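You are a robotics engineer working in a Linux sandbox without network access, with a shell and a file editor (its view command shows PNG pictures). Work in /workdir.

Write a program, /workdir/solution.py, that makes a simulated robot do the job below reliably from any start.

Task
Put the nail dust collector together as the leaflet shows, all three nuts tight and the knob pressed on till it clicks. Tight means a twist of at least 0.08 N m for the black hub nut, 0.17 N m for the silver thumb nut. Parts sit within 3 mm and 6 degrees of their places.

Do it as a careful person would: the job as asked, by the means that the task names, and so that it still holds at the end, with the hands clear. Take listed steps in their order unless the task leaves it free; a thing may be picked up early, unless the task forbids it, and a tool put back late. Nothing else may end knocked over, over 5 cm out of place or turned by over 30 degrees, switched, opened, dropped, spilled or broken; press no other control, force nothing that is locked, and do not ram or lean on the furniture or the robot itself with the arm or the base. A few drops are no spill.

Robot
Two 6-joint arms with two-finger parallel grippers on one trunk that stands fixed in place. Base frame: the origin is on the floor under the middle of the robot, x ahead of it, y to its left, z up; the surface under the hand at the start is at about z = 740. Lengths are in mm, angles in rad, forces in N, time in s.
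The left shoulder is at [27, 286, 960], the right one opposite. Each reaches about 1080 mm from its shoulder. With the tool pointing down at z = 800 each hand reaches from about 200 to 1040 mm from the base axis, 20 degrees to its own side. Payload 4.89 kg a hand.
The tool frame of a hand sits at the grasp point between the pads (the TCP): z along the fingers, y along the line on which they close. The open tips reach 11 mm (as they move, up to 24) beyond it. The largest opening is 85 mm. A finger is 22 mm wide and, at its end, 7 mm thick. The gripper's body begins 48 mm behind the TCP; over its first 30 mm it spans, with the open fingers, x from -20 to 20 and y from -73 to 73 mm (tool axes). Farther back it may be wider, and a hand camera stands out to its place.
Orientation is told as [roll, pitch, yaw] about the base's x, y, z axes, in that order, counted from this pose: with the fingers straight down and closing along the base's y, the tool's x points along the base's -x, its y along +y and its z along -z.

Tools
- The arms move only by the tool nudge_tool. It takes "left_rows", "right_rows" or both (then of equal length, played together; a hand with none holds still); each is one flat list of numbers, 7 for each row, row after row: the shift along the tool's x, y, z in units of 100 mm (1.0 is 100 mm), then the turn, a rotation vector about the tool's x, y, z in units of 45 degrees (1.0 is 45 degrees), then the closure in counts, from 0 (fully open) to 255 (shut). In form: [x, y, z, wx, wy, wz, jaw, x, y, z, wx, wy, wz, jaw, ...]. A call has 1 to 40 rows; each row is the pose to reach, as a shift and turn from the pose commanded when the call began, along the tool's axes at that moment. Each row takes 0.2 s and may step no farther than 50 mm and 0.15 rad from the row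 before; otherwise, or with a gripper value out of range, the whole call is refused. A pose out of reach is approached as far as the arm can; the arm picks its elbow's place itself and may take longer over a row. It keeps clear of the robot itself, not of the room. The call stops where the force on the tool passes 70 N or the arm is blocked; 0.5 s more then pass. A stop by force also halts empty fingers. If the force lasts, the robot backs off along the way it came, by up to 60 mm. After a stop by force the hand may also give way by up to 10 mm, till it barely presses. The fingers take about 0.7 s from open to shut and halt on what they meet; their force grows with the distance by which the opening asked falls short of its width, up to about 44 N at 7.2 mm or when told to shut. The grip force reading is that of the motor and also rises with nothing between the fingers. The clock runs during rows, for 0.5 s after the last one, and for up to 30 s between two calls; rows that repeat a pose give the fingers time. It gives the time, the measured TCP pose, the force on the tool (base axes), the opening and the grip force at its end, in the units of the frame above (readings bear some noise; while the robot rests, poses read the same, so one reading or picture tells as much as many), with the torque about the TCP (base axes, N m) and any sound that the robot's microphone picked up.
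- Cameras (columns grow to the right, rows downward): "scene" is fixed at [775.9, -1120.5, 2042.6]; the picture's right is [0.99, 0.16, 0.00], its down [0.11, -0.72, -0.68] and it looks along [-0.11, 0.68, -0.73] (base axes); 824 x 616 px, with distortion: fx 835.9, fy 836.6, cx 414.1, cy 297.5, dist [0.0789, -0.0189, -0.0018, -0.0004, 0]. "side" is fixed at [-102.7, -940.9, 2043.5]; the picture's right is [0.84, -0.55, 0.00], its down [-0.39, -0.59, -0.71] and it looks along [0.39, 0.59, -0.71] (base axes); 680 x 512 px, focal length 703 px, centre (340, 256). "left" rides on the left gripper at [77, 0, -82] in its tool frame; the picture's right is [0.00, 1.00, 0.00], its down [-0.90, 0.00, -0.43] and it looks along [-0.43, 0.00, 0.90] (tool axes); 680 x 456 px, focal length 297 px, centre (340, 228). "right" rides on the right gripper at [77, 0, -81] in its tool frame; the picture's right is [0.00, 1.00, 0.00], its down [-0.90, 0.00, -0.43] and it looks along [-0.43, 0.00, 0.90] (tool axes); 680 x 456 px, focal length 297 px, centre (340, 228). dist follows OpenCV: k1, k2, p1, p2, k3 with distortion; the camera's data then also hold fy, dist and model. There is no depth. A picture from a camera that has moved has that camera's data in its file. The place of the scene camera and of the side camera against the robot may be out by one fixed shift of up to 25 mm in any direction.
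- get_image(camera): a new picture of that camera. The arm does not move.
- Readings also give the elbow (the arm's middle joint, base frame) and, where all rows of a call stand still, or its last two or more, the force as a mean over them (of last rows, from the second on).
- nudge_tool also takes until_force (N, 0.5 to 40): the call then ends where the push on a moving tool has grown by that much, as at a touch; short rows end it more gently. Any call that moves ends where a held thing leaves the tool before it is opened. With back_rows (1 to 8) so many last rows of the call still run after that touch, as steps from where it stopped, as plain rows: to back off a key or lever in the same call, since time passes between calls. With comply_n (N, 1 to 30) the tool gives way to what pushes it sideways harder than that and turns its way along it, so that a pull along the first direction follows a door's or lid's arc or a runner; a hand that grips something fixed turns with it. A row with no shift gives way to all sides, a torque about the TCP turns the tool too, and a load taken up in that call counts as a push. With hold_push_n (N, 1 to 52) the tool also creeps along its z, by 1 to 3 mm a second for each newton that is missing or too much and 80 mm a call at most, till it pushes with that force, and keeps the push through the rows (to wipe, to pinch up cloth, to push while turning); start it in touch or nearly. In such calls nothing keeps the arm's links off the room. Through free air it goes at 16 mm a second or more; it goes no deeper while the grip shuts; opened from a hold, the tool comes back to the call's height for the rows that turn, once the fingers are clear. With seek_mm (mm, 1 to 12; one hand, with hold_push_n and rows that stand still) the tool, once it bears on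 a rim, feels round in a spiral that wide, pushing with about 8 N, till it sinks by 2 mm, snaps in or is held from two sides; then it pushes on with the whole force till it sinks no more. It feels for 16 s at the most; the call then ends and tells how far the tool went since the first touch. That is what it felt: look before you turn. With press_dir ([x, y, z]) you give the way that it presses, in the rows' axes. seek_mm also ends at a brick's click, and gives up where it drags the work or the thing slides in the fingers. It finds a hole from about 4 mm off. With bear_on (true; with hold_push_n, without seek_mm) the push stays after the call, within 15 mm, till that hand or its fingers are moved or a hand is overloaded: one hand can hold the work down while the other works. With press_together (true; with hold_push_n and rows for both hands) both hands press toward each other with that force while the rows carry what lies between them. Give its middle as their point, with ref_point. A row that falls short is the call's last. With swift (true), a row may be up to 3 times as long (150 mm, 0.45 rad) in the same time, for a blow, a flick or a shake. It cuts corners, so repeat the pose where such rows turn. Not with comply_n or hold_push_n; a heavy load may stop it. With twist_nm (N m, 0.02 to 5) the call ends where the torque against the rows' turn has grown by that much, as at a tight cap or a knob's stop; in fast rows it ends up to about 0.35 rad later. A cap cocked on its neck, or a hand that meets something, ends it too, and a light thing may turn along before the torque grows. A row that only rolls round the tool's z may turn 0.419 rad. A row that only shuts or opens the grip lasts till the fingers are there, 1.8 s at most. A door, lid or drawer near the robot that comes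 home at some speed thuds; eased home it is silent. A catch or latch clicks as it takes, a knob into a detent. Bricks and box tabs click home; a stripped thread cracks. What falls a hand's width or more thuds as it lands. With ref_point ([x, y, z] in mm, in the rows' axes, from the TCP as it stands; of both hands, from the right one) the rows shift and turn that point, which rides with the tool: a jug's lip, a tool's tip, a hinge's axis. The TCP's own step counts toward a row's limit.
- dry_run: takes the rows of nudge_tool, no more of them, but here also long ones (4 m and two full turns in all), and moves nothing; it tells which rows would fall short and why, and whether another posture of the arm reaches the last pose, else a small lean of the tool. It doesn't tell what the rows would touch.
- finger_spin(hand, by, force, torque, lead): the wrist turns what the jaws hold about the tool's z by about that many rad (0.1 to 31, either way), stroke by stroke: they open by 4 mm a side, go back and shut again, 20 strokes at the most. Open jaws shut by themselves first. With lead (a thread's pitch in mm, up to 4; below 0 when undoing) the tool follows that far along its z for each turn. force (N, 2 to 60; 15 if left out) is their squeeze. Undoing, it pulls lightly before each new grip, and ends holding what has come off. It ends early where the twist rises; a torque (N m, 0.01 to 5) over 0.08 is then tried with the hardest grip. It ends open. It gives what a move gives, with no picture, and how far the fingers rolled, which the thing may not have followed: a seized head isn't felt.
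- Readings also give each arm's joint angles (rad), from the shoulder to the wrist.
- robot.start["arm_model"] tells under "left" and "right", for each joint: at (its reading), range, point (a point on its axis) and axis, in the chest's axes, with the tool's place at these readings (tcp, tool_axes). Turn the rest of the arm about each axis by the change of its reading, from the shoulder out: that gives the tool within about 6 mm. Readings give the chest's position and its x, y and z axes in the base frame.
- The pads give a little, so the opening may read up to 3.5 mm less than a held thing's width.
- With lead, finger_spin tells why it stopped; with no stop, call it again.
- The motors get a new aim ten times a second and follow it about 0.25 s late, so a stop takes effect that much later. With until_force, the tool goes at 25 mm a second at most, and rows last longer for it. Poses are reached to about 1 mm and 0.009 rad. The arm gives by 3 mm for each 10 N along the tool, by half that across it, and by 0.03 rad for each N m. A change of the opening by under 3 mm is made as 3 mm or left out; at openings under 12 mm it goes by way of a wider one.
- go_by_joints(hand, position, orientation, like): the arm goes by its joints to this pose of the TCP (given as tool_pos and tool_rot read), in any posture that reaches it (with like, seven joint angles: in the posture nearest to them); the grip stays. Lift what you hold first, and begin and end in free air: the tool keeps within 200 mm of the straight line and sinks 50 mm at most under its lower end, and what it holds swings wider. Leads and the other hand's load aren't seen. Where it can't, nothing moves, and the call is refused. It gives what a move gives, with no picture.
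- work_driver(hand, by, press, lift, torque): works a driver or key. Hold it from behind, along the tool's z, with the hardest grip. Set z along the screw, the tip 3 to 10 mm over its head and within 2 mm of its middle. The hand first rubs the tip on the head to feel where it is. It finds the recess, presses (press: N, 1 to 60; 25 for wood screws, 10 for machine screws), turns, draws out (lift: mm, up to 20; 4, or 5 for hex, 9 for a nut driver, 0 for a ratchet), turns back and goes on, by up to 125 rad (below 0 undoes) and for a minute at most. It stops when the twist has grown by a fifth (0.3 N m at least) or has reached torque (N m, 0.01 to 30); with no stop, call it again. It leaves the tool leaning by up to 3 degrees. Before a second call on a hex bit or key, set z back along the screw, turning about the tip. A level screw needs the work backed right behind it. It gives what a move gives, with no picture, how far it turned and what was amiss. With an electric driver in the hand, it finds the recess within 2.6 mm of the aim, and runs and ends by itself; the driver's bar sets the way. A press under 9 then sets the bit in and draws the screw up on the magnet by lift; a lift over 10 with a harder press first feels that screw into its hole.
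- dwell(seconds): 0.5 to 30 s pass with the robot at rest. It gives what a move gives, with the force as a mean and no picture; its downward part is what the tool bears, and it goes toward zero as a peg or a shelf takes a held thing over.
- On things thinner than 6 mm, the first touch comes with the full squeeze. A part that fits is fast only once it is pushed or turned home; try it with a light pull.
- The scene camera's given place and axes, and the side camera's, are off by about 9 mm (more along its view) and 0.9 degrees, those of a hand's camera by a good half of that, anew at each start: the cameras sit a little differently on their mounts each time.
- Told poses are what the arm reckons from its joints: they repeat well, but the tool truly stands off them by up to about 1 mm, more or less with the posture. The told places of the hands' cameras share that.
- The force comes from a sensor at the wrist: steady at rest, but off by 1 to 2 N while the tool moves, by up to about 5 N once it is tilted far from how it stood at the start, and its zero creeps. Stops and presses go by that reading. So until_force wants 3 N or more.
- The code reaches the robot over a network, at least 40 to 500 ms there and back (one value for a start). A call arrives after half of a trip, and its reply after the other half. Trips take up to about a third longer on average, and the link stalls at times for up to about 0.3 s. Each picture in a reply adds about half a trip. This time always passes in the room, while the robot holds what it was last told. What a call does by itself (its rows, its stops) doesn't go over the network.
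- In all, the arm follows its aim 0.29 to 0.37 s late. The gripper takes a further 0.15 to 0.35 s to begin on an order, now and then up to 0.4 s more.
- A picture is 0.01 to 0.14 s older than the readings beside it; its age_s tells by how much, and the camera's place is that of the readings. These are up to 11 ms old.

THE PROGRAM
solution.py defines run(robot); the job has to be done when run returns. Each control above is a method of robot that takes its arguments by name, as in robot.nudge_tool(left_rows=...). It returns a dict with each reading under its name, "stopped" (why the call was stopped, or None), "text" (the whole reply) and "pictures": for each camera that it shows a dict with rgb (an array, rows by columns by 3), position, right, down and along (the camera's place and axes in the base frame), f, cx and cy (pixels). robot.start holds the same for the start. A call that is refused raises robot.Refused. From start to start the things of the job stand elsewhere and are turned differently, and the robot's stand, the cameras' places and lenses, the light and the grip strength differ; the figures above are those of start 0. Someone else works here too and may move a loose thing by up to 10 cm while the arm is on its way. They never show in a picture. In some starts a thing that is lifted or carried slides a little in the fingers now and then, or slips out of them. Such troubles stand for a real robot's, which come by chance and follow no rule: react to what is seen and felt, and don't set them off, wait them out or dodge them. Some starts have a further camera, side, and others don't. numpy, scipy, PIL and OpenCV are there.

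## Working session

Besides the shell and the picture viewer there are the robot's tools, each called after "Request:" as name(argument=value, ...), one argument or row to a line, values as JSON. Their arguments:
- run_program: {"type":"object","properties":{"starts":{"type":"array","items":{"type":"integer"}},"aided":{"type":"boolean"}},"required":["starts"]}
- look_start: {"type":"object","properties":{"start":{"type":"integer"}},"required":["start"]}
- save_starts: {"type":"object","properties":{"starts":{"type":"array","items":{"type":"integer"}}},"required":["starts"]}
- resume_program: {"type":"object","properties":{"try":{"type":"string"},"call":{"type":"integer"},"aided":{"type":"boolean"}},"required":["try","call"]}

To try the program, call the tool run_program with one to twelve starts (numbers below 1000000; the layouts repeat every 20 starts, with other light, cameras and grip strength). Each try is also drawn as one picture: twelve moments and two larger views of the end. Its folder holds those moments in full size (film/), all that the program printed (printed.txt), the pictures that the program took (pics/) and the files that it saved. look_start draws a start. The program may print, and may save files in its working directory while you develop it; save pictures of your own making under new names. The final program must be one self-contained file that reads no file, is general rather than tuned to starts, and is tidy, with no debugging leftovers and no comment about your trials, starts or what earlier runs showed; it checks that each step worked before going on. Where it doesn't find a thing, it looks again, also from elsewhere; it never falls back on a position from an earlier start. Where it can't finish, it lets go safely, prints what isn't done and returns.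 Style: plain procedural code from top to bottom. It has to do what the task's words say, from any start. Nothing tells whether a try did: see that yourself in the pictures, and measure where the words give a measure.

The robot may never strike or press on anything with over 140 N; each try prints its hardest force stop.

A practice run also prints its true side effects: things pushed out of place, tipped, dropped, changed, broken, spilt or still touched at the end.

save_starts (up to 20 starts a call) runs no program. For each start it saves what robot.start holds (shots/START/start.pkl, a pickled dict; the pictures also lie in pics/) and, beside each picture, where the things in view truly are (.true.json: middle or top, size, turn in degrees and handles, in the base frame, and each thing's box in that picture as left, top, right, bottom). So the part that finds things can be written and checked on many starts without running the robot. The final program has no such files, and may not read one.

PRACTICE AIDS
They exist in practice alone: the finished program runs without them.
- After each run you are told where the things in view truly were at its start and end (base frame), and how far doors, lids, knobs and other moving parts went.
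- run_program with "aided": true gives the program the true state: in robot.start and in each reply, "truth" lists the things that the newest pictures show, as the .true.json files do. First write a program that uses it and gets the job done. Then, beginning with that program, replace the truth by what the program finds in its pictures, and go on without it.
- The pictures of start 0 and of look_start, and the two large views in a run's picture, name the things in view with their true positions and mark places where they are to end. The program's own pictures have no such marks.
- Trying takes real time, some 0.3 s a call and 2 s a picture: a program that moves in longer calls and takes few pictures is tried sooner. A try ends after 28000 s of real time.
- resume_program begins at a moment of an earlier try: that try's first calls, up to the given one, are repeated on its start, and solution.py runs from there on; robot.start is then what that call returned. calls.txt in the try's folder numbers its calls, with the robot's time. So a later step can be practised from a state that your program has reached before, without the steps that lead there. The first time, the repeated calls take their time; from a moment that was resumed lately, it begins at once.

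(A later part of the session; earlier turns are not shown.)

Request:
run_program(
  starts=[0,13,14,9,2,3],
  aided=true,
)

```text
start 0: the program ran to its end; ended at 173 s after 103 calls; force stops 0; side effects: none; picture: runs/006_start0/film.png
truly, at the start (base frame, mm): collector housing middle [646.0, 42.0, 784.0], turned -84.0 degrees; fan motor middle [527.0, -129.0, 768.0], turned -153.0 degrees; fan wheel middle [650.0, -150.0, 756.0], turned -90.0 degrees; pleated filter middle [722.0, 328.0, 758.0], turned -92.0 degrees; grille middle [566.0, 333.0, 757.0], turned -92.0 degrees; wrist pad middle [733.0, -165.0, 764.0], turned -90.0 degrees; black hub nut middle [528.0, -233.0, 754.0], turned 29.0 degrees; silver thumb nut middle [617.0, -274.0, 755.0], turned 148.0 degrees; silver thumb nut middle [653.0, -354.0, 747.0], turned 109.0 degrees; speed knob middle [561.0, -282.0, 756.0], turned -86.0 degrees; parts board middle [630.0, -185.0, 744.0], turned -90.0 degrees; parts board middle [644.0, 331.0, 744.0], turned -92.0 degrees; dust collector leaflet middle [924.0, 179.0, 873.0], turned -91.0 degrees
truly, at the end (base frame, mm): collector housing middle [646.0, 42.0, 784.0], turned -84.0 degrees; fan motor middle [673.0, 45.0, 768.0], turned -175.0 degrees; fan wheel middle [673.0, 44.0, 770.0], turned -92.0 degrees; pleated filter middle [722.0, 328.0, 758.0], turned -92.0 degrees; grille middle [566.0, 333.0, 757.0], turned -92.0 degrees; wrist pad middle [733.0, -165.0, 764.0], turned -90.0 degrees; black hub nut middle [673.0, 45.0, 789.0], turned -159.0 degrees; silver thumb nut middle [617.0, -274.0, 755.0], turned 148.0 degrees; silver thumb nut middle [653.0, -354.0, 747.0], turned 109.0 degrees; speed knob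 middle [561.0, -282.0, 756.0], turned -87.0 degrees; parts board middle [630.0, -185.0, 744.0], turned -90.0 degrees; dust collector leaflet middle [924.0, 179.0, 873.0], turned -91.0 degrees; parts board middle [644.0, 331.0, 744.0], turned -92.0 degrees; purple towel middle [668.0, 564.0, 763.0], its own corners [[590.0, 628.0, 743.0], [662.0, 511.0, 742.0], [779.0, 507.0, 743.0], [634.0, 646.0, 751.0]], 25% lying open
....................................................
....................................................................................................
....................................................................................................
....................................................................................................
....................................................................................................
....................................................................................................
....................................................................................................
....................................................................................................
....................................................................................................
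....................................................................................................
....................................................................................................
....................................................................................................
....................................................................................................
....................................................................................................
....................................................................................................
....................................................................................................
....................................................................................................
....................................................................................................
....................................................................................................
....................................................................................................
....................................................................................................
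....................................................................................................
....................................................................................................
....................................................................................................
....................................................................................................
real 585.8672201633453

start 13: the program ran to its end; ended at 186 s after 124 calls; force stops 0; side effects: none; picture: runs/006_start13/film.png
truly, at the start (base frame, mm): collector housing middle [539.0, 51.0, 784.0], turned 86.0 degrees; fan motor middle [545.0, -123.0, 768.0], turned -90.0 degrees; fan wheel middle [650.0, -150.0, 756.0], turned -90.0 degrees; pleated filter middle [723.0, 314.0, 758.0], turned -85.0 degrees; grille middle [568.0, 301.0, 757.0], turned -85.0 degrees; wrist pad middle [733.0, -165.0, 764.0], turned -90.0 degrees; black hub nut middle [533.0, -177.0, 754.0], turned 124.0 degrees; silver thumb nut middle [605.0, -253.0, 755.0], turned 90.0 degrees; silver thumb nut middle [699.0, -279.0, 755.0], turned 171.0 degrees; speed knob middle [529.0, -286.0, 756.0], turned -151.0 degrees; parts board middle [645.0, 308.0, 744.0], turned -85.0 degrees; parts board middle [630.0, -185.0, 744.0], turned -90.0 degrees; dust collector leaflet middle [931.0, 55.0, 873.0], turned -91.0 degrees; purple towel middle [668.0, 564.0, 763.0], its own corners [[590.0, 628.0, 743.0], [662.0, 511.0, 742.0], [779.0, 507.0, 743.0], [634.0, 646.0, 751.0]], 25% lying open
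truly, at the end (base frame, mm): collector housing middle [539.0, 51.0, 784.0], turned 86.0 degrees; fan motor middle [512.0, 53.0, 768.0], turned -96.0 degrees; fan wheel middle [512.0, 53.0, 770.0], turned -91.0 degrees; pleated filter middle [723.0, 314.0, 758.0], turned -85.0 degrees; grille middle [568.0, 301.0, 757.0], turned -85.0 degrees; wrist pad middle [733.0, -165.0, 764.0], turned -90.0 degrees; black hub nut middle [512.0, 53.0, 785.0], turned -140.0 degrees; silver thumb nut middle [605.0, -253.0, 755.0], turned 90.0 degrees; silver thumb nut middle [699.0, -279.0, 755.0], turned 171.0 degrees; speed knob middle [529.0, -286.0, 756.0], turned -151.0 degrees; parts board middle [630.0, -185.0, 744.0], turned -90.0 degrees; parts board middle [645.0, 308.0, 744.0], turned -85.0 degrees; purple towel middle [668.0, 564.0, 763.0], its own corners [[590.0, 628.0, 743.0], [662.0, 511.0, 742.0], [779.0, 507.0, 743.0], [634.0, 646.0, 751.0]], 25% lying open; dust collector leaflet middle [931.0, 55.0, 873.0], turned -91.0 degrees
....................................................
....................................................................................................
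....................................................................................................
....................................................................................................
....................................................................................................
....................................................................................................
....................................................................................................
....................................................................................................
....................................................................................................
....................................................................................................
....................................................................................................
....................................................................................................
....................................................................................................
....................................................................................................
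....................................................................................................
....................................................................................................
....................................................................................................
....................................................................................................
....................................................................................................
....................................................................................................
....................................................................................................
....................................................................................................
....................................................................................................
....................................................................................................
....................................................................................................
real 697.3644320964813

start 14: the program ran to its end; ended at 237 s after 145 calls; force stops 0; side effects: none; picture: runs/006_start14/film.png
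truly, at the start (base frame, mm): collector housing middle [599.0, 96.0, 784.0], turned -86.0 degrees; fan motor middle [545.0, -73.0, 768.0], turned -90.0 degrees; fan wheel middle [650.0, -100.0, 756.0], turned -90.0 degrees; pleated filter middle [736.0, 363.0, 758.0], turned -90.0 degrees; grille middle [535.0, 445.0, 757.0], turned 8.0 degrees; wrist pad middle [733.0, -115.0, 764.0], turned -90.0 degrees; black hub nut middle [545.0, -140.0, 754.0], turned 90.0 degrees; silver thumb nut middle [616.0, -217.0, 755.0], turned -18.0 degrees; silver thumb nut middle [720.0, -229.0, 755.0], turned -161.0 degrees; speed knob middle [545.0, -203.0, 756.0], turned 90.0 degrees; parts board middle [658.0, 363.0, 744.0], turned -90.0 degrees; parts board middle [630.0, -135.0, 744.0], turned -90.0 degrees; dust collector leaflet middle [930.0, 105.0, 873.0], turned -90.0 degrees
truly, at the end (base frame, mm): collector housing middle [596.0, 93.0, 784.0], turned -87.0 degrees; fan motor middle [545.0, -73.0, 768.0], turned -90.0 degrees; fan wheel middle [650.0, -100.0, 756.0], turned -90.0 degrees; pleated filter middle [622.0, 95.0, 804.0], turned -86.0 degrees; grille middle [624.0, 94.0, 823.0], turned 93.0 degrees; wrist pad middle [733.0, -115.0, 764.0], turned -90.0 degrees; black hub nut middle [545.0, -140.0, 754.0], turned 90.0 degrees; silver thumb nut middle [628.0, 17.0, 824.0], turned 68.0 degrees; silver thumb nut middle [720.0, -229.0, 755.0], turned -161.0 degrees; speed knob middle [545.0, -203.0, 756.0], turned 90.0 degrees; parts board middle [630.0, -135.0, 744.0], turned -90.0 degrees; parts board middle [658.0, 363.0, 744.0], turned -90.0 degrees; dust collector leaflet middle [930.0, 105.0, 873.0], turned -90.0 degrees; purple towel middle [668.0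, 614.0, 763.0], its own corners [[590.0, 678.0, 743.0], [662.0, 561.0, 742.0], [779.0, 557.0, 743.0], [634.0, 696.0, 751.0]], 25% lying open
...................................................
....................................................................................................
....................................................................................................
....................................................................................................
....................................................................................................
....................................................................................................
....................................................................................................
....................................................................................................
....................................................................................................
....................................................................................................
....................................................................................................
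....................................................................................................
....................................................................................................
....................................................................................................
....................................................................................................
....................................................................................................
....................................................................................................
....................................................................................................
....................................................................................................
....................................................................................................
....................................................................................................
....................................................................................................
....................................................................................................
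....................................................................................................
....................................................................................................
real 1278.7406060695648

start 9: the program ran to its end; ended at 388 s after 217 calls; force stops 0; side effects: none; picture: runs/006_start9/film.png
truly, at the start (base frame, mm): collector housing middle [684.0, -1.0, 784.0], turned 101.0 degrees; fan motor middle [611.0, -170.0, 768.0], turned -96.0 degrees; fan wheel middle [700.0, -200.0, 756.0], turned -90.0 degrees; pleated filter middle [786.0, 257.0, 758.0], turned -91.0 degrees; grille middle [599.0, 293.0, 757.0], turned -115.0 degrees; wrist pad middle [783.0, -215.0, 764.0], turned -90.0 degrees; black hub nut middle [595.0, -240.0, 754.0], turned 90.0 degrees; silver thumb nut middle [681.0, -291.0, 755.0], turned 96.0 degrees; silver thumb nut middle [782.0, -316.0, 755.0], turned -149.0 degrees; speed knob middle [602.0, -324.0, 756.0], turned 76.0 degrees; parts board middle [680.0, -235.0, 744.0], turned -90.0 degrees; parts board middle [708.0, 258.0, 744.0], turned -91.0 degrees
truly, at the end (base frame, mm): collector housing middle [715.0, -26.0, 784.0], turned 88.0 degrees; fan motor middle [611.0, -172.0, 768.0], turned -96.0 degrees; fan wheel middle [700.0, -202.0, 756.0], turned -90.0 degrees; pleated filter middle [688.0, -26.0, 804.0], turned -92.0 degrees; grille middle [688.0, -26.0, 823.0], turned -92.0 degrees; wrist pad middle [780.0, -17.0, 816.0], turned -84.0 degrees; black hub nut middle [595.0, -243.0, 754.0], turned 90.0 degrees; silver thumb nut middle [676.0, 107.0, 747.0], turned -23.0 degrees; silver thumb nut middle [783.0, -317.0, 755.0], turned -149.0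 degrees; speed knob middle [750.0, 117.0, 748.0], turned -83.0 degrees; dust collector leaflet middle [987.0, 20.0, 873.0], turned -88.0 degrees; parts board middle [680.0, -237.0, 744.0], turned -89.0 degrees; parts board middle [708.0, 258.0, 744.0], turned -91.0 degrees; purple towel middle [718.0, 514.0, 763.0], its own corners [[640.0, 578.0, 743.0], [712.0, 461.0, 742.0], [829.0, 457.0, 743.0], [684.0, 596.0, 751.0]], 25% lying open
...................................................
....................................................................................................
....................................................................................................
....................................................................................................
....................................................................................................
....................................................................................................
....................................................................................................
....................................................................................................
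....................................................................................................
....................................................................................................
....................................................................................................
....................................................................................................
....................................................................................................
....................................................................................................
....................................................................................................
....................................................................................................
....................................................................................................
....................................................................................................
....................................................................................................
....................................................................................................
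....................................................................................................
....................................................................................................
....................................................................................................
....................................................................................................
....................................................................................................
real 2168.0037744045258

start 2: the program ran to its end; ended at 93 s after 71 calls; force stops 0; side effects: none; picture: runs/006_start2/film.png
truly, at the start (base frame, mm): collector housing middle [654.0, 105.0, 784.0], turned 163.0 degrees; fan motor middle [595.0, -73.0, 768.0], turned -90.0 degrees; fan wheel middle [700.0, -100.0, 756.0], turned -90.0 degrees; pleated filter middle [788.0, 345.0, 758.0], turned -90.0 degrees; grille middle [632.0, 345.0, 757.0], turned -90.0 degrees; wrist pad middle [783.0, -115.0, 764.0], turned -90.0 degrees; black hub nut middle [612.0, -124.0, 754.0], turned -29.0 degrees; silver thumb nut middle [671.0, -188.0, 755.0], turned 48.0 degrees; silver thumb nut middle [711.0, -303.0, 747.0], turned 159.0 degrees; speed knob middle [582.0, -186.0, 756.0], turned -166.0 degrees; parts board middle [680.0, -135.0, 744.0], turned -90.0 degrees; parts board middle [710.0, 345.0, 744.0], turned -90.0 degrees
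truly, at the end (base frame, mm): collector housing middle [652.0, 106.0, 784.0], turned 162.0 degrees; fan motor middle [595.0, -73.0, 768.0], turned -90.0 degrees; fan wheel middle [700.0, -100.0, 756.0], turned -90.0 degrees; pleated filter middle [788.0, 345.0, 758.0], turned -90.0 degrees; grille middle [632.0, 345.0, 757.0], turned -90.0 degrees; wrist pad middle [745.0, 149.0, 810.0], turned -18.0 degrees; black hub nut middle [612.0, -124.0, 754.0], turned -29.0 degrees; silver thumb nut middle [671.0, -188.0, 755.0], turned 48.0 degrees; silver thumb nut middle [711.0, -303.0, 747.0], turned 159.0 degrees; speed knob middle [611.0, 193.0, 803.0], turned -93.0 degrees; parts board middle [710.0, 345.0, 744.0], turned -90.0 degrees; dust collector leaflet middle [980.0, 105.0, 873.0], turned -90.0 degrees; parts board middle [680.0, -135.0, 744.0], turned -90.0 degrees; purple towel middle [718.0, 614.0, 763.0], its own corners [[640.0, 678.0, 743.0], [712.0, 561.0, 742.0], [829.0, 557.0, 743.0], [684.0, 696.0, 751.0]], 25% lying open
...................................................
....................................................................................................
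....................................................................................................
....................................................................................................
....................................................................................................
....................................................................................................
....................................................................................................
....................................................................................................
....................................................................................................
....................................................................................................
....................................................................................................
....................................................................................................
....................................................................................................
....................................................................................................
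....................................................................................................
....................................................................................................
....................................................................................................
....................................................................................................
....................................................................................................
....................................................................................................
....................................................................................................
....................................................................................................
....................................................................................................
....................................................................................................
....................................................................................................
real 307.10607624053955

start 3: the program ran to its end; ended at 99 s after 68 calls; force stops 0; side effects: none; picture: runs/006_start3/film.png
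truly, at the start (base frame, mm): collector housing middle [670.0, -4.0, 784.0], turned 4.0 degrees; fan motor middle [597.0, -184.0, 768.0], turned 101.0 degrees; fan wheel middle [700.0, -200.0, 756.0], turned -90.0 degrees; pleated filter middle [787.0, 269.0, 758.0], turned -89.0 degrees; grille middle [623.0, 286.0, 757.0], turned -100.0 degrees; wrist pad middle [783.0, -215.0, 764.0], turned -90.0 degrees; black hub nut middle [595.0, -240.0, 754.0], turned 90.0 degrees; silver thumb nut middle [660.0, -327.0, 755.0], turned -141.0 degrees; silver thumb nut middle [697.0, -387.0, 747.0], turned -138.0 degrees; speed knob middle [582.0, -285.0, 756.0], turned 96.0 degrees; parts board middle [709.0, 268.0, 744.0], turned -89.0 degrees; parts board middle [680.0, -235.0, 744.0], turned -90.0 degrees; dust collector leaflet middle [983.0, 1.0, 873.0], turned -90.0 degrees
truly, at the end (base frame, mm): collector housing middle [670.0, -4.0, 784.0], turned 4.0 degrees; fan motor middle [597.0, -184.0, 768.0], turned 101.0 degrees; fan wheel middle [700.0, -200.0, 756.0], turned -90.0 degrees; pleated filter middle [787.0, 269.0, 758.0], turned -89.0 degrees; grille middle [623.0, 286.0, 757.0], turned -100.0 degrees; wrist pad middle [651.0, -75.0, 803.0], turned 4.0 degrees; black hub nut middle [595.0, -240.0, 754.0], turned 90.0 degrees; silver thumb nut middle [660.0, -327.0, 755.0], turned -141.0 degrees; silver thumb nut middle [697.0, -387.0, 747.0], turned -138.0 degrees; speed knob middle [741.0, -70.0, 803.0], turned 11.0 degrees; parts board middle [680.0, -235.0, 744.0], turned -90.0 degrees; dust collector leaflet middle [983.0, 1.0, 873.0], turned -90.0 degrees; purple towel middle [718.0, 514.0, 763.0], its own corners [[640.0, 578.0, 743.0], [712.0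, 461.0, 742.0], [829.0, 457.0, 743.0], [683.0, 596.0, 751.0]], 25% lying open; parts board middle [709.0, 268.0, 744.0], turned -89.0 degrees
...................................................
....................................................................................................
....................................................................................................
....................................................................................................
....................................................................................................
....................................................................................................
....................................................................................................
....................................................................................................
....................................................................................................
....................................................................................................
....................................................................................................
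....................................................................................................
....................................................................................................
....................................................................................................
....................................................................................................
....................................................................................................
....................................................................................................
....................................................................................................
....................................................................................................
....................................................................................................
....................................................................................................
....................................................................................................
....................................................................................................
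....................................................................................................
....................................................................................................
real 311.02377462387085
```

```bash
cd /workdir && cat > dev/pl.sh <<'E'
#!/bin/bash
# pl.sh run from to : compact log
f=/workdir/runs/$1/log.txt; [ -f $f ] || f=/workdir/runs/$1/printed.txt
awk -v a=${2:-0} -v b=${3:-9999} '/^  #/{n=substr($1,2)+0} n>=a && n<=b' $f | grep -v '^\.\.\.' | sed -e "s/'//g; s/_rows//g; s/the force on the tool changed by as much as was asked; the commanded pose now lies on the row.*/TOUCH/; s/(right hand)//; s/(left hand)//; s/  */ /g; s/\[ /[/g; s/ \]/]/g; s/, /,/g; s/nudge //" | cut -c1-${4:-260}
E
chmod +x dev/pl.sh; dev/pl.sh 006_start13 58 124 | grep -v look
```

```text
PART [533.01 -177.06 746.7] yaw 124.0 tilt 0.0 0.8279955983161926
 #59 t71.8 {right: 2r} p[532.34 -176.41 799.8] e[-0.68 0.65 -0.32] w[-6 -2 2] F[0.7,-1.0,-0.1] M[0.13,0.09,0.0] g33.6/0.0
 #60 t73.3 {right: 4r} p[532.04 -176.81 775.1] e[-0.98 0.25 -0.02] w[-6 -2 2] F[-0.1,0.0,-0.5] M[-0.01,-0.02,0.01] g33.6/0.0
 #61 t74.6 {right: 1r} p[532.04 -176.81 775.2] e[-0.98 0.25 0.08] w[-6 -2 2] F[-0.3,0.5,-0.2] M[-0.08,-0.05,0.02] g22.1/37.9
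 #62 t75.7 {right: 2r} p[532.34 -176.71 789.6] e[-0.68 0.35 -0.52] w[-6 -2 2] F[0.3,-0.1,-0.6] M[0.0,0.03,-0.02] g22.1/38.3
 #63 t77.2 {right: 4r} p[532.74 -176.61 885.] e[-0.28 0.45 -0.] w[-6 -2 2] F[-0.5,-0.1,-1.1] M[-0.01,-0.09,-0.02] g22.1/37.7
HELD [-0.92 -0.08 28.5] -> [-1.53 0.24 28.24] [4.7 12.99 -0.09] 0.982758641242981
 #65 t81.0 {right: 15r} p[511.34 52.59 831.7] e[-0.03 0.77 -1.01] w[-2 -2 1] F[-0.3,-0.1,0.8] M[0.0,-0.06,0.02] g21.3/38.0
HOUSING [511.11 51.92 740.73] yaw 85.6 tilt 0.0 0.9060773253440857
 #67 t82.2 {right: 2r} p[511.44 50.89 820.2] e[0.07 -0.93 -0.51] w[-4 -1 1] F[-0.2,-0.5,0.1] M[0.07,-0.02,0.03] g21.3/37.5
OVER [0.08 -0.23 51.62] yaw 124.2 tilt 0.2 0.730224609375
err [-0.2 0.93 -0.]
 #69 t84.2 {right: 4r,until_force: 5} p[511.24 52.69 811.1] e[0.07 -0.06 0.39] w[-4 1 1] F[-0.7,-0.7,1.0] M[0.1,-0.12,0.01] g21.3/37.3 stopped in row 4 : TOUCH
LEFT -2.1086276415782095
 #71 t87.7 {right: 9r,twist_nm: 0.06} p[510.74 52.59 810.8] e[-0.5 -0.1 -0.3] w[3 1 -3] F[-0.6,-0.8,0.1] M[0.06,0.0,0.02] g21.3/38.2
STROKE 0 0.5895129331706496 None
NUT [0.52 -0.17 44.53] yaw 124.2 tilt 2.4 0.6961928009986877 H [511.31 52.21 740.51] yaw 85.6 tilt 0.1 0.9140625
 #73 t89.1 {right: 1r} p[510.74 52.69 810.8] e[-0.5 0. -0.3] w[3 1 -3] F[-0.3,-0.4,0.3] M[0.04,-0.08,0.0] g30.5/0.0
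 #74 t90.0 {right: 1r} p[510.84 52.69 810.8] e[-0.4 0. 0.29] w[3 1 -3] F[-0.3,-0.5,0.3] M[0.05,-0.05,0.01] g30.5/0.1
 #75 t94.1 {right: 12r} p[510.74 52.19 810.7] e[-0.5 -0.5 0.19] w[3 0 -5] F[-0.1,-0.1,-0.2] M[-0.02,0.02,0.0] g22.1/17.2
 #76 t98.2 {right: 11r,twist_nm: 0.06} p[511.24 52.29 810.2] e[0. -0.4 -0.31] w[0 4 -3] F[-0.5,-0.9,0.4] M[0.04,0.07,0.0] g22.1/17.4
STROKE 1 1.2894770095140953 None
 #77 t99.5 {right: 1r} p[511.24 52.29 810.2] e[0. -0.4 -0.31] w[0 4 -1] F[0.5,-0.3,-0.3] M[0.05,0.06,-0.01] g31.1/0.0
 #78 t100.4 {right: 1r} p[511.24 52.29 810.2] e[0. -0.4 0.39] w[0 4 -1] F[0.1,-0.2,0.3] M[0.03,0.0,0.0] g31.1/0.1
 #79 t104.5 {right: 12r} p[510.94 52.59 809.8] e[-0.3 -0.1 -0.01] w[4 3 -1] F[0.8,-0.5,0.2] M[0.06,0.11,-0.01] g21.6/16.6
 #80 t108.6 {right: 11r,twist_nm: 0.06} p[511.14 52.49 809.3] e[-0.1 -0.2 -0.51] w[-1 1 -2] F[-0.5,-0.5,-0.3] M[0.03,0.11,0.03] g21.6/17.4
STROKE 2 1.9899179140615266 None
NUT [0.32 -0.43 42.99] yaw -85.6 tilt 1.6 0.762315034866333 H [511.67 52.17 740.8] yaw 85.7 tilt 0.1 0.8365009427070618
 #82 t110.1 {right: 1r} p[511.34 52.79 810.5] e[0.1 0.1 0.69] w[-1 1 -2] F[0.1,-0.6,0.0] M[0.07,0.02,0.01] g30.8/0.1
 #83 t111.0 {right: 1r} p[511.54 52.59 809.3] e[0.3 -0.1 0.19] w[-1 1 -2] F[-0.3,-0.2,0.0] M[0.02,-0.06,0.02] g30.8/0.0
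 #84 t115.1 {right: 12r} p[511.34 52.79 809.6] e[0.1 0.1 0.49] w[6 4 -1] F[0.4,-0.7,0.1] M[0.06,0.08,0.01] g21.6/17.1
 #85 t118.4 {right: 11r,twist_nm: 0.06} p[511.64 52.49 809.] e[0.4 -0.2 -0.11] w[-1 4 -6] F[-1.1,-1.1,0.3] M[0.07,0.12,0.02] g21.6/17.0
STROKE 3 2.690993528517552 None
 #86 t119.7 {right: 1r} p[511.64 52.59 809.1] e[0.4 -0.1 -0.01] w[-1 4 -6] F[0.1,-0.5,0.4] M[0.06,0.0,0.01] g30.8/0.1
 #87 t120.6 {right: 1r} p[511.64 52.59 809.1] e[0.4 -0.1 0.69] w[-1 4 -6] F[0.3,-0.3,0.3] M[0.04,0.02,0.0] g30.8/0.0
 #88 t124.5 {right: 12r} p[511.34 52.39 808.5] e[0.1 -0.3 0.09] w[-1 0 -4] F[0.3,-0.7,0.4] M[0.05,0.08,0.01] g22.1/17.5
 #89 t127.4 {right: 11r,twist_nm: 0.06} p[510.94 52.29 807.9] e[-0.3 -0.4 -0.51] w[3 2 -3] F[-0.1,0.4,0.2] M[-0.03,-0.04,0.01] g22.1/17.1
STROKE 4 3.391118351343918 None
NUT [0.17 -0.44 42.17] yaw -85.6 tilt 2.0 0.7456628084182739 H [511.63 52.13 740.75] yaw 85.6 tilt 0.1 0.8049602508544922
 #91 t128.8 {right: 1r} p[510.94 52.29 808.4] e[-0.3 -0.4 -0.01] w[3 2 -3] F[-0.4,0.0,0.1] M[0.0,-0.08,-0.02] g31.1/0.1
 #92 t129.7 {right: 1r} p[511.04 51.99 807.4] e[-0.2 -0.7 -0.31] w[3 2 -3] F[-0.4,0.0,-0.3] M[0.0,-0.08,0.0] g31.1/0.0
 #93 t134.0 {right: 12r} p[511.04 52.29 807.9] e[-0.2 -0.4 0.19] w[7 1 -4] F[0.6,-0.3,-0.3] M[0.04,0.03,0.01] g21.3/18.3
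 #94 t137.8 {right: 11r,twist_nm: 0.06} p[510.94 52.09 807.4] e[-0.3 -0.6 -0.31] w[3 2 -6] F[0.1,-0.6,-0.6] M[0.06,0.02,0.0] g21.3/17.8
STROKE 5 4.091717137573675 None
 #95 t139.1 {right: 1r} p[510.84 52.09 807.4] e[-0.4 -0.6 -0.31] w[3 2 -6] F[0.3,0.1,-0.3] M[-0.03,0.02,-0.01] g30.8/0.1
 #96 t140.0 {right: 1r} p[510.84 52.09 807.4] e[-0.4 -0.6 0.39] w[3 2 -6] F[0.3,-0.3,-0.4] M[0.03,0.01,-0.01] g30.8/0.0
 #97 t144.1 {right: 12r} p[510.94 52.29 807.5] e[-0.3 -0.4 0.49] w[5 1 -3] F[-0.2,-0.7,-0.4] M[0.1,-0.04,0.0] g22.1/17.2
 #98 t148.2 {right: 11r,twist_nm: 0.06} p[510.84 51.89 807.] e[-0.4 -0.8 -0.01] w[3 3 -3] F[-1.1,-0.5,1.0] M[0.04,0.0,0.01] g22.1/17.1
STROKE 6 4.7919992054877945 None
NUT [0.15 -0.28 40.47] yaw -85.6 tilt 2.4 0.6611285209655762 H [511.5 52.27 740.59] yaw 85.7 tilt 0.1 0.8534482717514038
 #100 t149.7 {right: 1r} p[511.24 52.29 807.] e[0. -0.4 -0.01] w[3 3 -3] F[-0.1,-0.3,0.7] M[0.06,-0.02,0.0] g31.1/0.0
 #101 t150.6 {right: 1r} p[511.14 52.39 806.] e[-0.1 -0.3 -0.31] w[3 3 -3] F[-0.3,-0.5,0.5] M[0.06,-0.05,0.0] g31.1/0.1
 #102 t154.7 {right: 12r} p[511.04 52.39 806.5] e[-0.2 -0.3 0.19] w[4 -3 -4] F[-0.3,-0.8,-0.2] M[0.1,-0.04,0.0] g21.6/17.7
 #103 t158.4 {right: 11r,twist_nm: 0.06} p[511.14 52.39 806.] e[-0.1 -0.3 -0.31] w[0 4 -2] F[-0.2,-0.2,-0.8] M[0.08,0.0,0.0] g21.6/18.0
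STROKE 7 5.491965350889137 None
 #104 t159.7 {right: 1r} p[511.14 52.39 806.1] e[-0.1 -0.3 -0.21] w[1 3 -1] F[-0.4,-0.4,-0.4] M[0.05,-0.06,0.0] g30.8/0.0
 #105 t160.6 {right: 1r} p[511.14 52.39 806.] e[-0.1 -0.3 0.39] w[1 3 -1] F[-0.2,-0.5,-0.4] M[0.06,-0.03,0.0] g30.8/0.0
 #106 t164.7 {right: 12r} p[510.84 52.49 806.1] e[-0.4 -0.2 0.49] w[-1 -3 1] F[-0.1,-0.3,0.1] M[0.04,-0.02,0.0] g21.6/17.4
 #107 t167.9 {right: 11r,twist_nm: 0.06} p[511.24 51.99 805.7] e[0. -0.7 0.09] w[-9 2 1404] F[0.6,-1.0,0.1] M[0.18,0.02,-0.08] g21.3/16.3 stopped in row 9 : the torque grew by the amount asked; the commanded pose is now the measured one
STROKE 8 5.96895382942479 stopped in row 9 : the torque grew by the amount asked; the commanded pose is now the measured one
NUT [-0.05 -0.13 38.44] yaw -85.7 tilt 1.8 0.7037037014961243 H [511.21 52.48 740.43] yaw 85.8 tilt 0.0 0.8506657481193542
 #109 t169.1 {right: 1r} p[511.24 51.99 805.7] e[0. 0. 0.] w[0 0 0] F[0.3,-0.9,0.6] M[0.12,0.03,0.01] g30.8/0.0
 #110 t170.2 dwell {seconds: 0.5} p[511.24 51.99 805.7] e[0. 0. 0.] w[0 0 0] F[-0.1,-0.7,-0.3] M[0.1,-0.01,0.01] g30.8/0.0
 #111 t172.9 {right: 6r} p[511.34 51.99 805.9] e[0.1 0. 0.2] w[-2 -4 7] F[0.0,-0.3,0.3] M[0.01,-0.1,0.01] g22.1/37.6
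 #112 t174.0 dwell {seconds: 0.5} p[511.34 51.99 805.9] e[0.1 0. 0.2] w[-2 -4 5] F[-0.3,0.0,0.3] M[-0.01,-0.15,0.0] g22.1/37.8
 #114 t175.2 {right: 2r} p[511.14 52.29 805.9] e[-0.1 0.3 0.2] w[-2 -3 10] F[-0.2,0.9,-0.1] M[0.03,-0.01,0.11] g22.1/37.4
TWIST 0 0.9499779991272946 [0.03 -0.01 0.11]
 #115 t176.3 {right: 2r} p[511.14 52.29 805.9] e[-0.1 0.3 0.2] w[-3 -3 7] F[-0.4,-0.3,-0.1] M[0.05,-0.06,0.12] g22.1/37.8
TWIST 1 0.8869779991272947 [0.05 -0.06 0.12]
 #116 t177.4 {right: 2r} p[511.14 52.29 805.9] e[-0.1 0.3 0.2] w[-3 -2 11] F[-0.5,-0.7,0.8] M[0.05,-0.12,0.12] g22.1/37.7
TWIST 2 0.8309779991272944 [0.05 -0.12 0.12]
 #117 t178.5 {right: 2r} p[511.14 52.29 805.9] e[-0.1 0.3 0.2] w[-3 -1 10] F[0.0,-0.9,-0.2] M[0.12,-0.01,0.17] g22.1/38.2
TWIST 3 0.769979999346643 [0.12 -0.01 0.17]
 #118 t179.6 {right: 2r} p[511.24 52.29 805.8] e[0. 0.3 0.1] w[-3 -1 11] F[0.3,-0.1,0.0] M[-0.01,0.01,0.16] g22.1/37.8
TWIST 4 0.7109799993466431 [-0.01 0.01 0.16]
 #119 t180.7 {right: 2r} p[511.34 52.19 805.9] e[0.1 0.2 0.2] w[-2 1 16] F[-0.3,-1.0,0.5] M[0.15,-0.06,0.3] g22.1/37.7
TWIST 5 0.6559859997806632 [0.15 -0.06 0.3]
H [510.96 52.38 740.79] yaw 85.7 tilt 0.0 0.7647058963775635
 #121 t182.1 {right: 1r} p[511.34 52.29 805.9] e[0. 0.1 0.] w[0 0 -14] F[-0.5,-0.8,0.5] M[0.13,-0.08,-0.01] g31.6/0.0
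 #122 t183.2 {right: 2r} p[511.14 51.99 826.] e[-0.2 -0.2 0.1] w[0 0 -14] F[-0.2,-0.9,0.3] M[0.12,-0.03,-0.01] g31.6/0.1
 #123 t185.3 {right: 4r} p[510.94 52.19 875.9] e[-0.4 0. 0.] w[0 -4 -14] F[0.5,-0.6,-0.3] M[0.1,0.05,-0.02] g85.1/0.1
SEATED [0.12 -0.18 37.67] yaw -85.7 tilt 0.2 0.761904776096344
HOUSING [511.05 52.47 740.02] yaw 85.7 tilt 0.1 0.914989173412323
real 697.3644320964813
```

```bash
cd /workdir && dev/pl.sh 006_start0 66 124 200 | grep -v look | grep -v '{right: 1r}'
```

```text
HOUSING [673.72 44.9 741.28] yaw -84.2 tilt 0.1 0.9375
 #67 t110.4 {right: 2r} p[673.85 44.74 820.98] e[0.59 -0.25 -0.61] w[3 1 3] F[0.3,0.5,-1.0] M[-0.06,0.04,0.02] g22.0/43.5
OVER [1.1 0.14 51.53] yaw -160.7 tilt 0.0 0.7703145146369934
err [-0.77 0.33 -0.]
 #69 t113.0 {right: 4r,until_force: 5} p[672.95 45.24 815.58] e[0.46 -0.08 3.99] w[5 0 3] F[0.6,1.1,-2.0] M[0.05,-0.03,0.0] g22.0/44.1 stopped in row 4 : TOUCH
LEFT 1.490005411805896
 #71 t117.5 {right: 9r,twist_nm: 0.06} p[672.95 45.04 816.08] e[0. -0.2 0.5] w[-10 -3 -1] F[0.3,-0.9,-1.4] M[-0.1,-0.05,0.02] g22.0/44.0
STROKE 0 0.5895043387215995 None
NUT [0.3 -0.79 45.26] yaw -160.8 tilt 0.7 0.8269010782241821 H [673.53 44.83 741.47] yaw -84.1 tilt 0.0 0.9078444838523865
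 #75 t125.2 {right: 12r} p[672.65 45.24 815.78] e[-0.3 0. 0.79] w[-6 -3 -4] F[0.3,0.4,-0.2] M[-0.03,0.03,0.02] g21.2/16.6
 #76 t128.5 {right: 11r,twist_nm: 0.06} p[673.35 45.14 815.48] e[0.4 -0.1 0.49] w[-9 3 -4] F[0.1,-0.8,-0.5] M[0.08,0.01,0.02] g21.2/16.6
STROKE 1 1.2897838601719618 None
 #79 t135.9 {right: 12r} p[672.85 45.24 815.28] e[-0.1 0. 0.99] w[-2 -3 -1] F[0.3,0.3,-0.6] M[-0.04,0.03,-0.01] g22.0/20.9
 #80 t139.1 {right: 11r,twist_nm: 0.06} p[672.95 45.24 815.08] e[0. 0. 0.79] w[-6 -1 2133] F[0.1,0.8,-0.3] M[-0.04,-0.07,0.02] g22.0/20.4 stopped in row 8 : the torque grew by the amount asked; the co
STROKE 2 1.6504305527678926 stopped in row 8 : the torque grew by the amount asked; the commanded pose is now the measured one
NUT [-0.01 -0.64 42.96] yaw 84.2 tilt 1.5 0.8036081194877625 H [673.46 44.87 741.78] yaw -84.1 tilt 0.1 0.9756097793579102
 #83 t142.9 dwell {seconds: 0.5} p[672.95 45.24 815.08] e[0. 0. 0.] w[0 0 8] F[-0.3,0.7,-0.7] M[-0.08,-0.06,0.01] g31.0/0.1
 #84 t145.8 {right: 4r} p[672.85 45.34 815.28] e[-0.1 0.1 0.2] w[-2 -3 4] F[0.0,0.1,0.1] M[-0.06,-0.03,0.01] g22.0/43.8
 #85 t147.2 dwell {seconds: 0.5} p[672.85 45.34 815.28] e[-0.1 0.1 0.2] w[-2 -3 4] F[-0.2,0.0,0.2] M[-0.06,-0.06,0.01] g22.0/44.5
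 #87 t149.4 {right: 2r} p[672.85 45.44 815.28] e[-0.1 0.2 0.2] w[-2 -3 9] F[0.4,0.7,-0.4] M[-0.09,0.03,0.04] g22.0/44.4
TWIST 0 0.949 [-0.09 0.03 0.04]
 #88 t150.9 {right: 2r} p[672.85 45.44 815.28] e[-0.1 0.2 0.2] w[-2 -3 10] F[0.3,-0.3,-0.7] M[0.06,0.02,0.03] g22.0/44.0
TWIST 1 0.8900000000000002 [0.06 0.02 0.03]
 #89 t152.4 {right: 2r} p[672.85 45.44 815.28] e[-0.1 0.2 0.2] w[-3 -2 9] F[1.0,0.2,-0.2] M[-0.03,0.12,0.03] g22.0/43.6
TWIST 2 0.8289999999999998 [-0.03 0.12 0.03]
 #90 t154.0 {right: 2r} p[672.95 45.44 815.18] e[0. 0.2 0.1] w[-3 -2 6] F[0.3,0.1,-0.8] M[0.0,0.01,0.03] g22.0/43.7
TWIST 3 0.7659999999999999 [0. 0.01 0.03]
 #91 t155.5 {right: 2r} p[672.95 45.44 815.18] e[0. 0.2 0.1] w[-3 -2 7] F[0.4,-0.1,-0.4] M[0.0,0.02,0.03] g22.0/43.8
TWIST 4 0.7070000000000002 [0. 0.02 0.03]
 #92 t157.0 {right: 2r} p[672.95 45.44 815.18] e[0. 0.2 0.1] w[-3 -1 9] F[0.3,-0.3,-0.7] M[0.04,0.01,0.03] g22.0/42.9
TWIST 5 0.6489999999999999 [0.04 0.01 0.03]
 #93 t158.5 {right: 2r} p[672.95 45.34 815.18] e[0. 0.1 0.1] w[-4 -1 6] F[0.7,-0.1,-0.9] M[0.03,0.06,0.03] g22.0/44.1
TWIST 6 0.5859999999999999 [0.03 0.06 0.03]
 #94 t160.0 {right: 2r} p[673.05 45.34 815.18] e[0.1 0.1 0.1] w[-3 0 9] F[-0.1,0.0,-1.0] M[0.0,-0.05,0.03] g22.0/44.2
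TWIST 7 0.5289999999999999 [0. -0.05 0.03]
 #95 t161.5 {right: 2r} p[673.05 45.34 815.18] e[0.1 0.1 0.1] w[-4 0 6] F[0.2,0.0,-0.4] M[0.0,-0.01,0.01] g22.0/44.4
TWIST 8 0.466 [0. -0.01 0.01]
 #96 t163.0 {right: 2r} p[673.05 45.34 815.18] e[0.1 0.1 0.1] w[-4 0 5] F[1.0,0.1,-0.8] M[-0.01,0.13,0.03] g22.0/43.9
TWIST 9 0.405 [-0.01 0.13 0.03]
 #97 t164.5 {right: 2r} p[673.15 45.34 815.18] e[0.2 0.1 0.1] w[-4 1 7] F[0.3,-0.4,0.2] M[0.08,0.02,0.02] g22.0/43.8
TWIST 10 0.34700000000000003 [0.08 0.02 0.02]
 #98 t166.0 {right: 2r} p[673.15 45.34 815.18] e[0.2 0.1 0.1] w[-5 1 6] F[-0.1,-0.4,-0.9] M[0.05,-0.04,0.03] g22.0/43.7
TWIST 11 0.286 [0.05 -0.04 0.03]
H [673.68 44.77 741.52] yaw -84.1 tilt 0.1 0.9756097793579102
 #101 t170.0 {right: 2r} p[673.25 45.24 835.28] e[0.1 -0.1 0.1] w[0 0 0] F[0.3,-0.3,-0.4] M[0.05,0.05,-0.01] g31.7/0.1
 #102 t172.0 {right: 4r} p[672.25 45.14 885.18] e[-0.9 -0.2 0.] w[1 -4 0] F[0.6,-0.2,-0.3] M[0.05,0.09,0.01] g85.0/0.1
SEATED [-0.07 0.33 41.52] yaw 84.1 tilt 0.7 0.8452380895614624
HOUSING [673.77 44.79 741.04] yaw -84.2 tilt 0.1 0.9852216839790344
real 585.8672201633453
```

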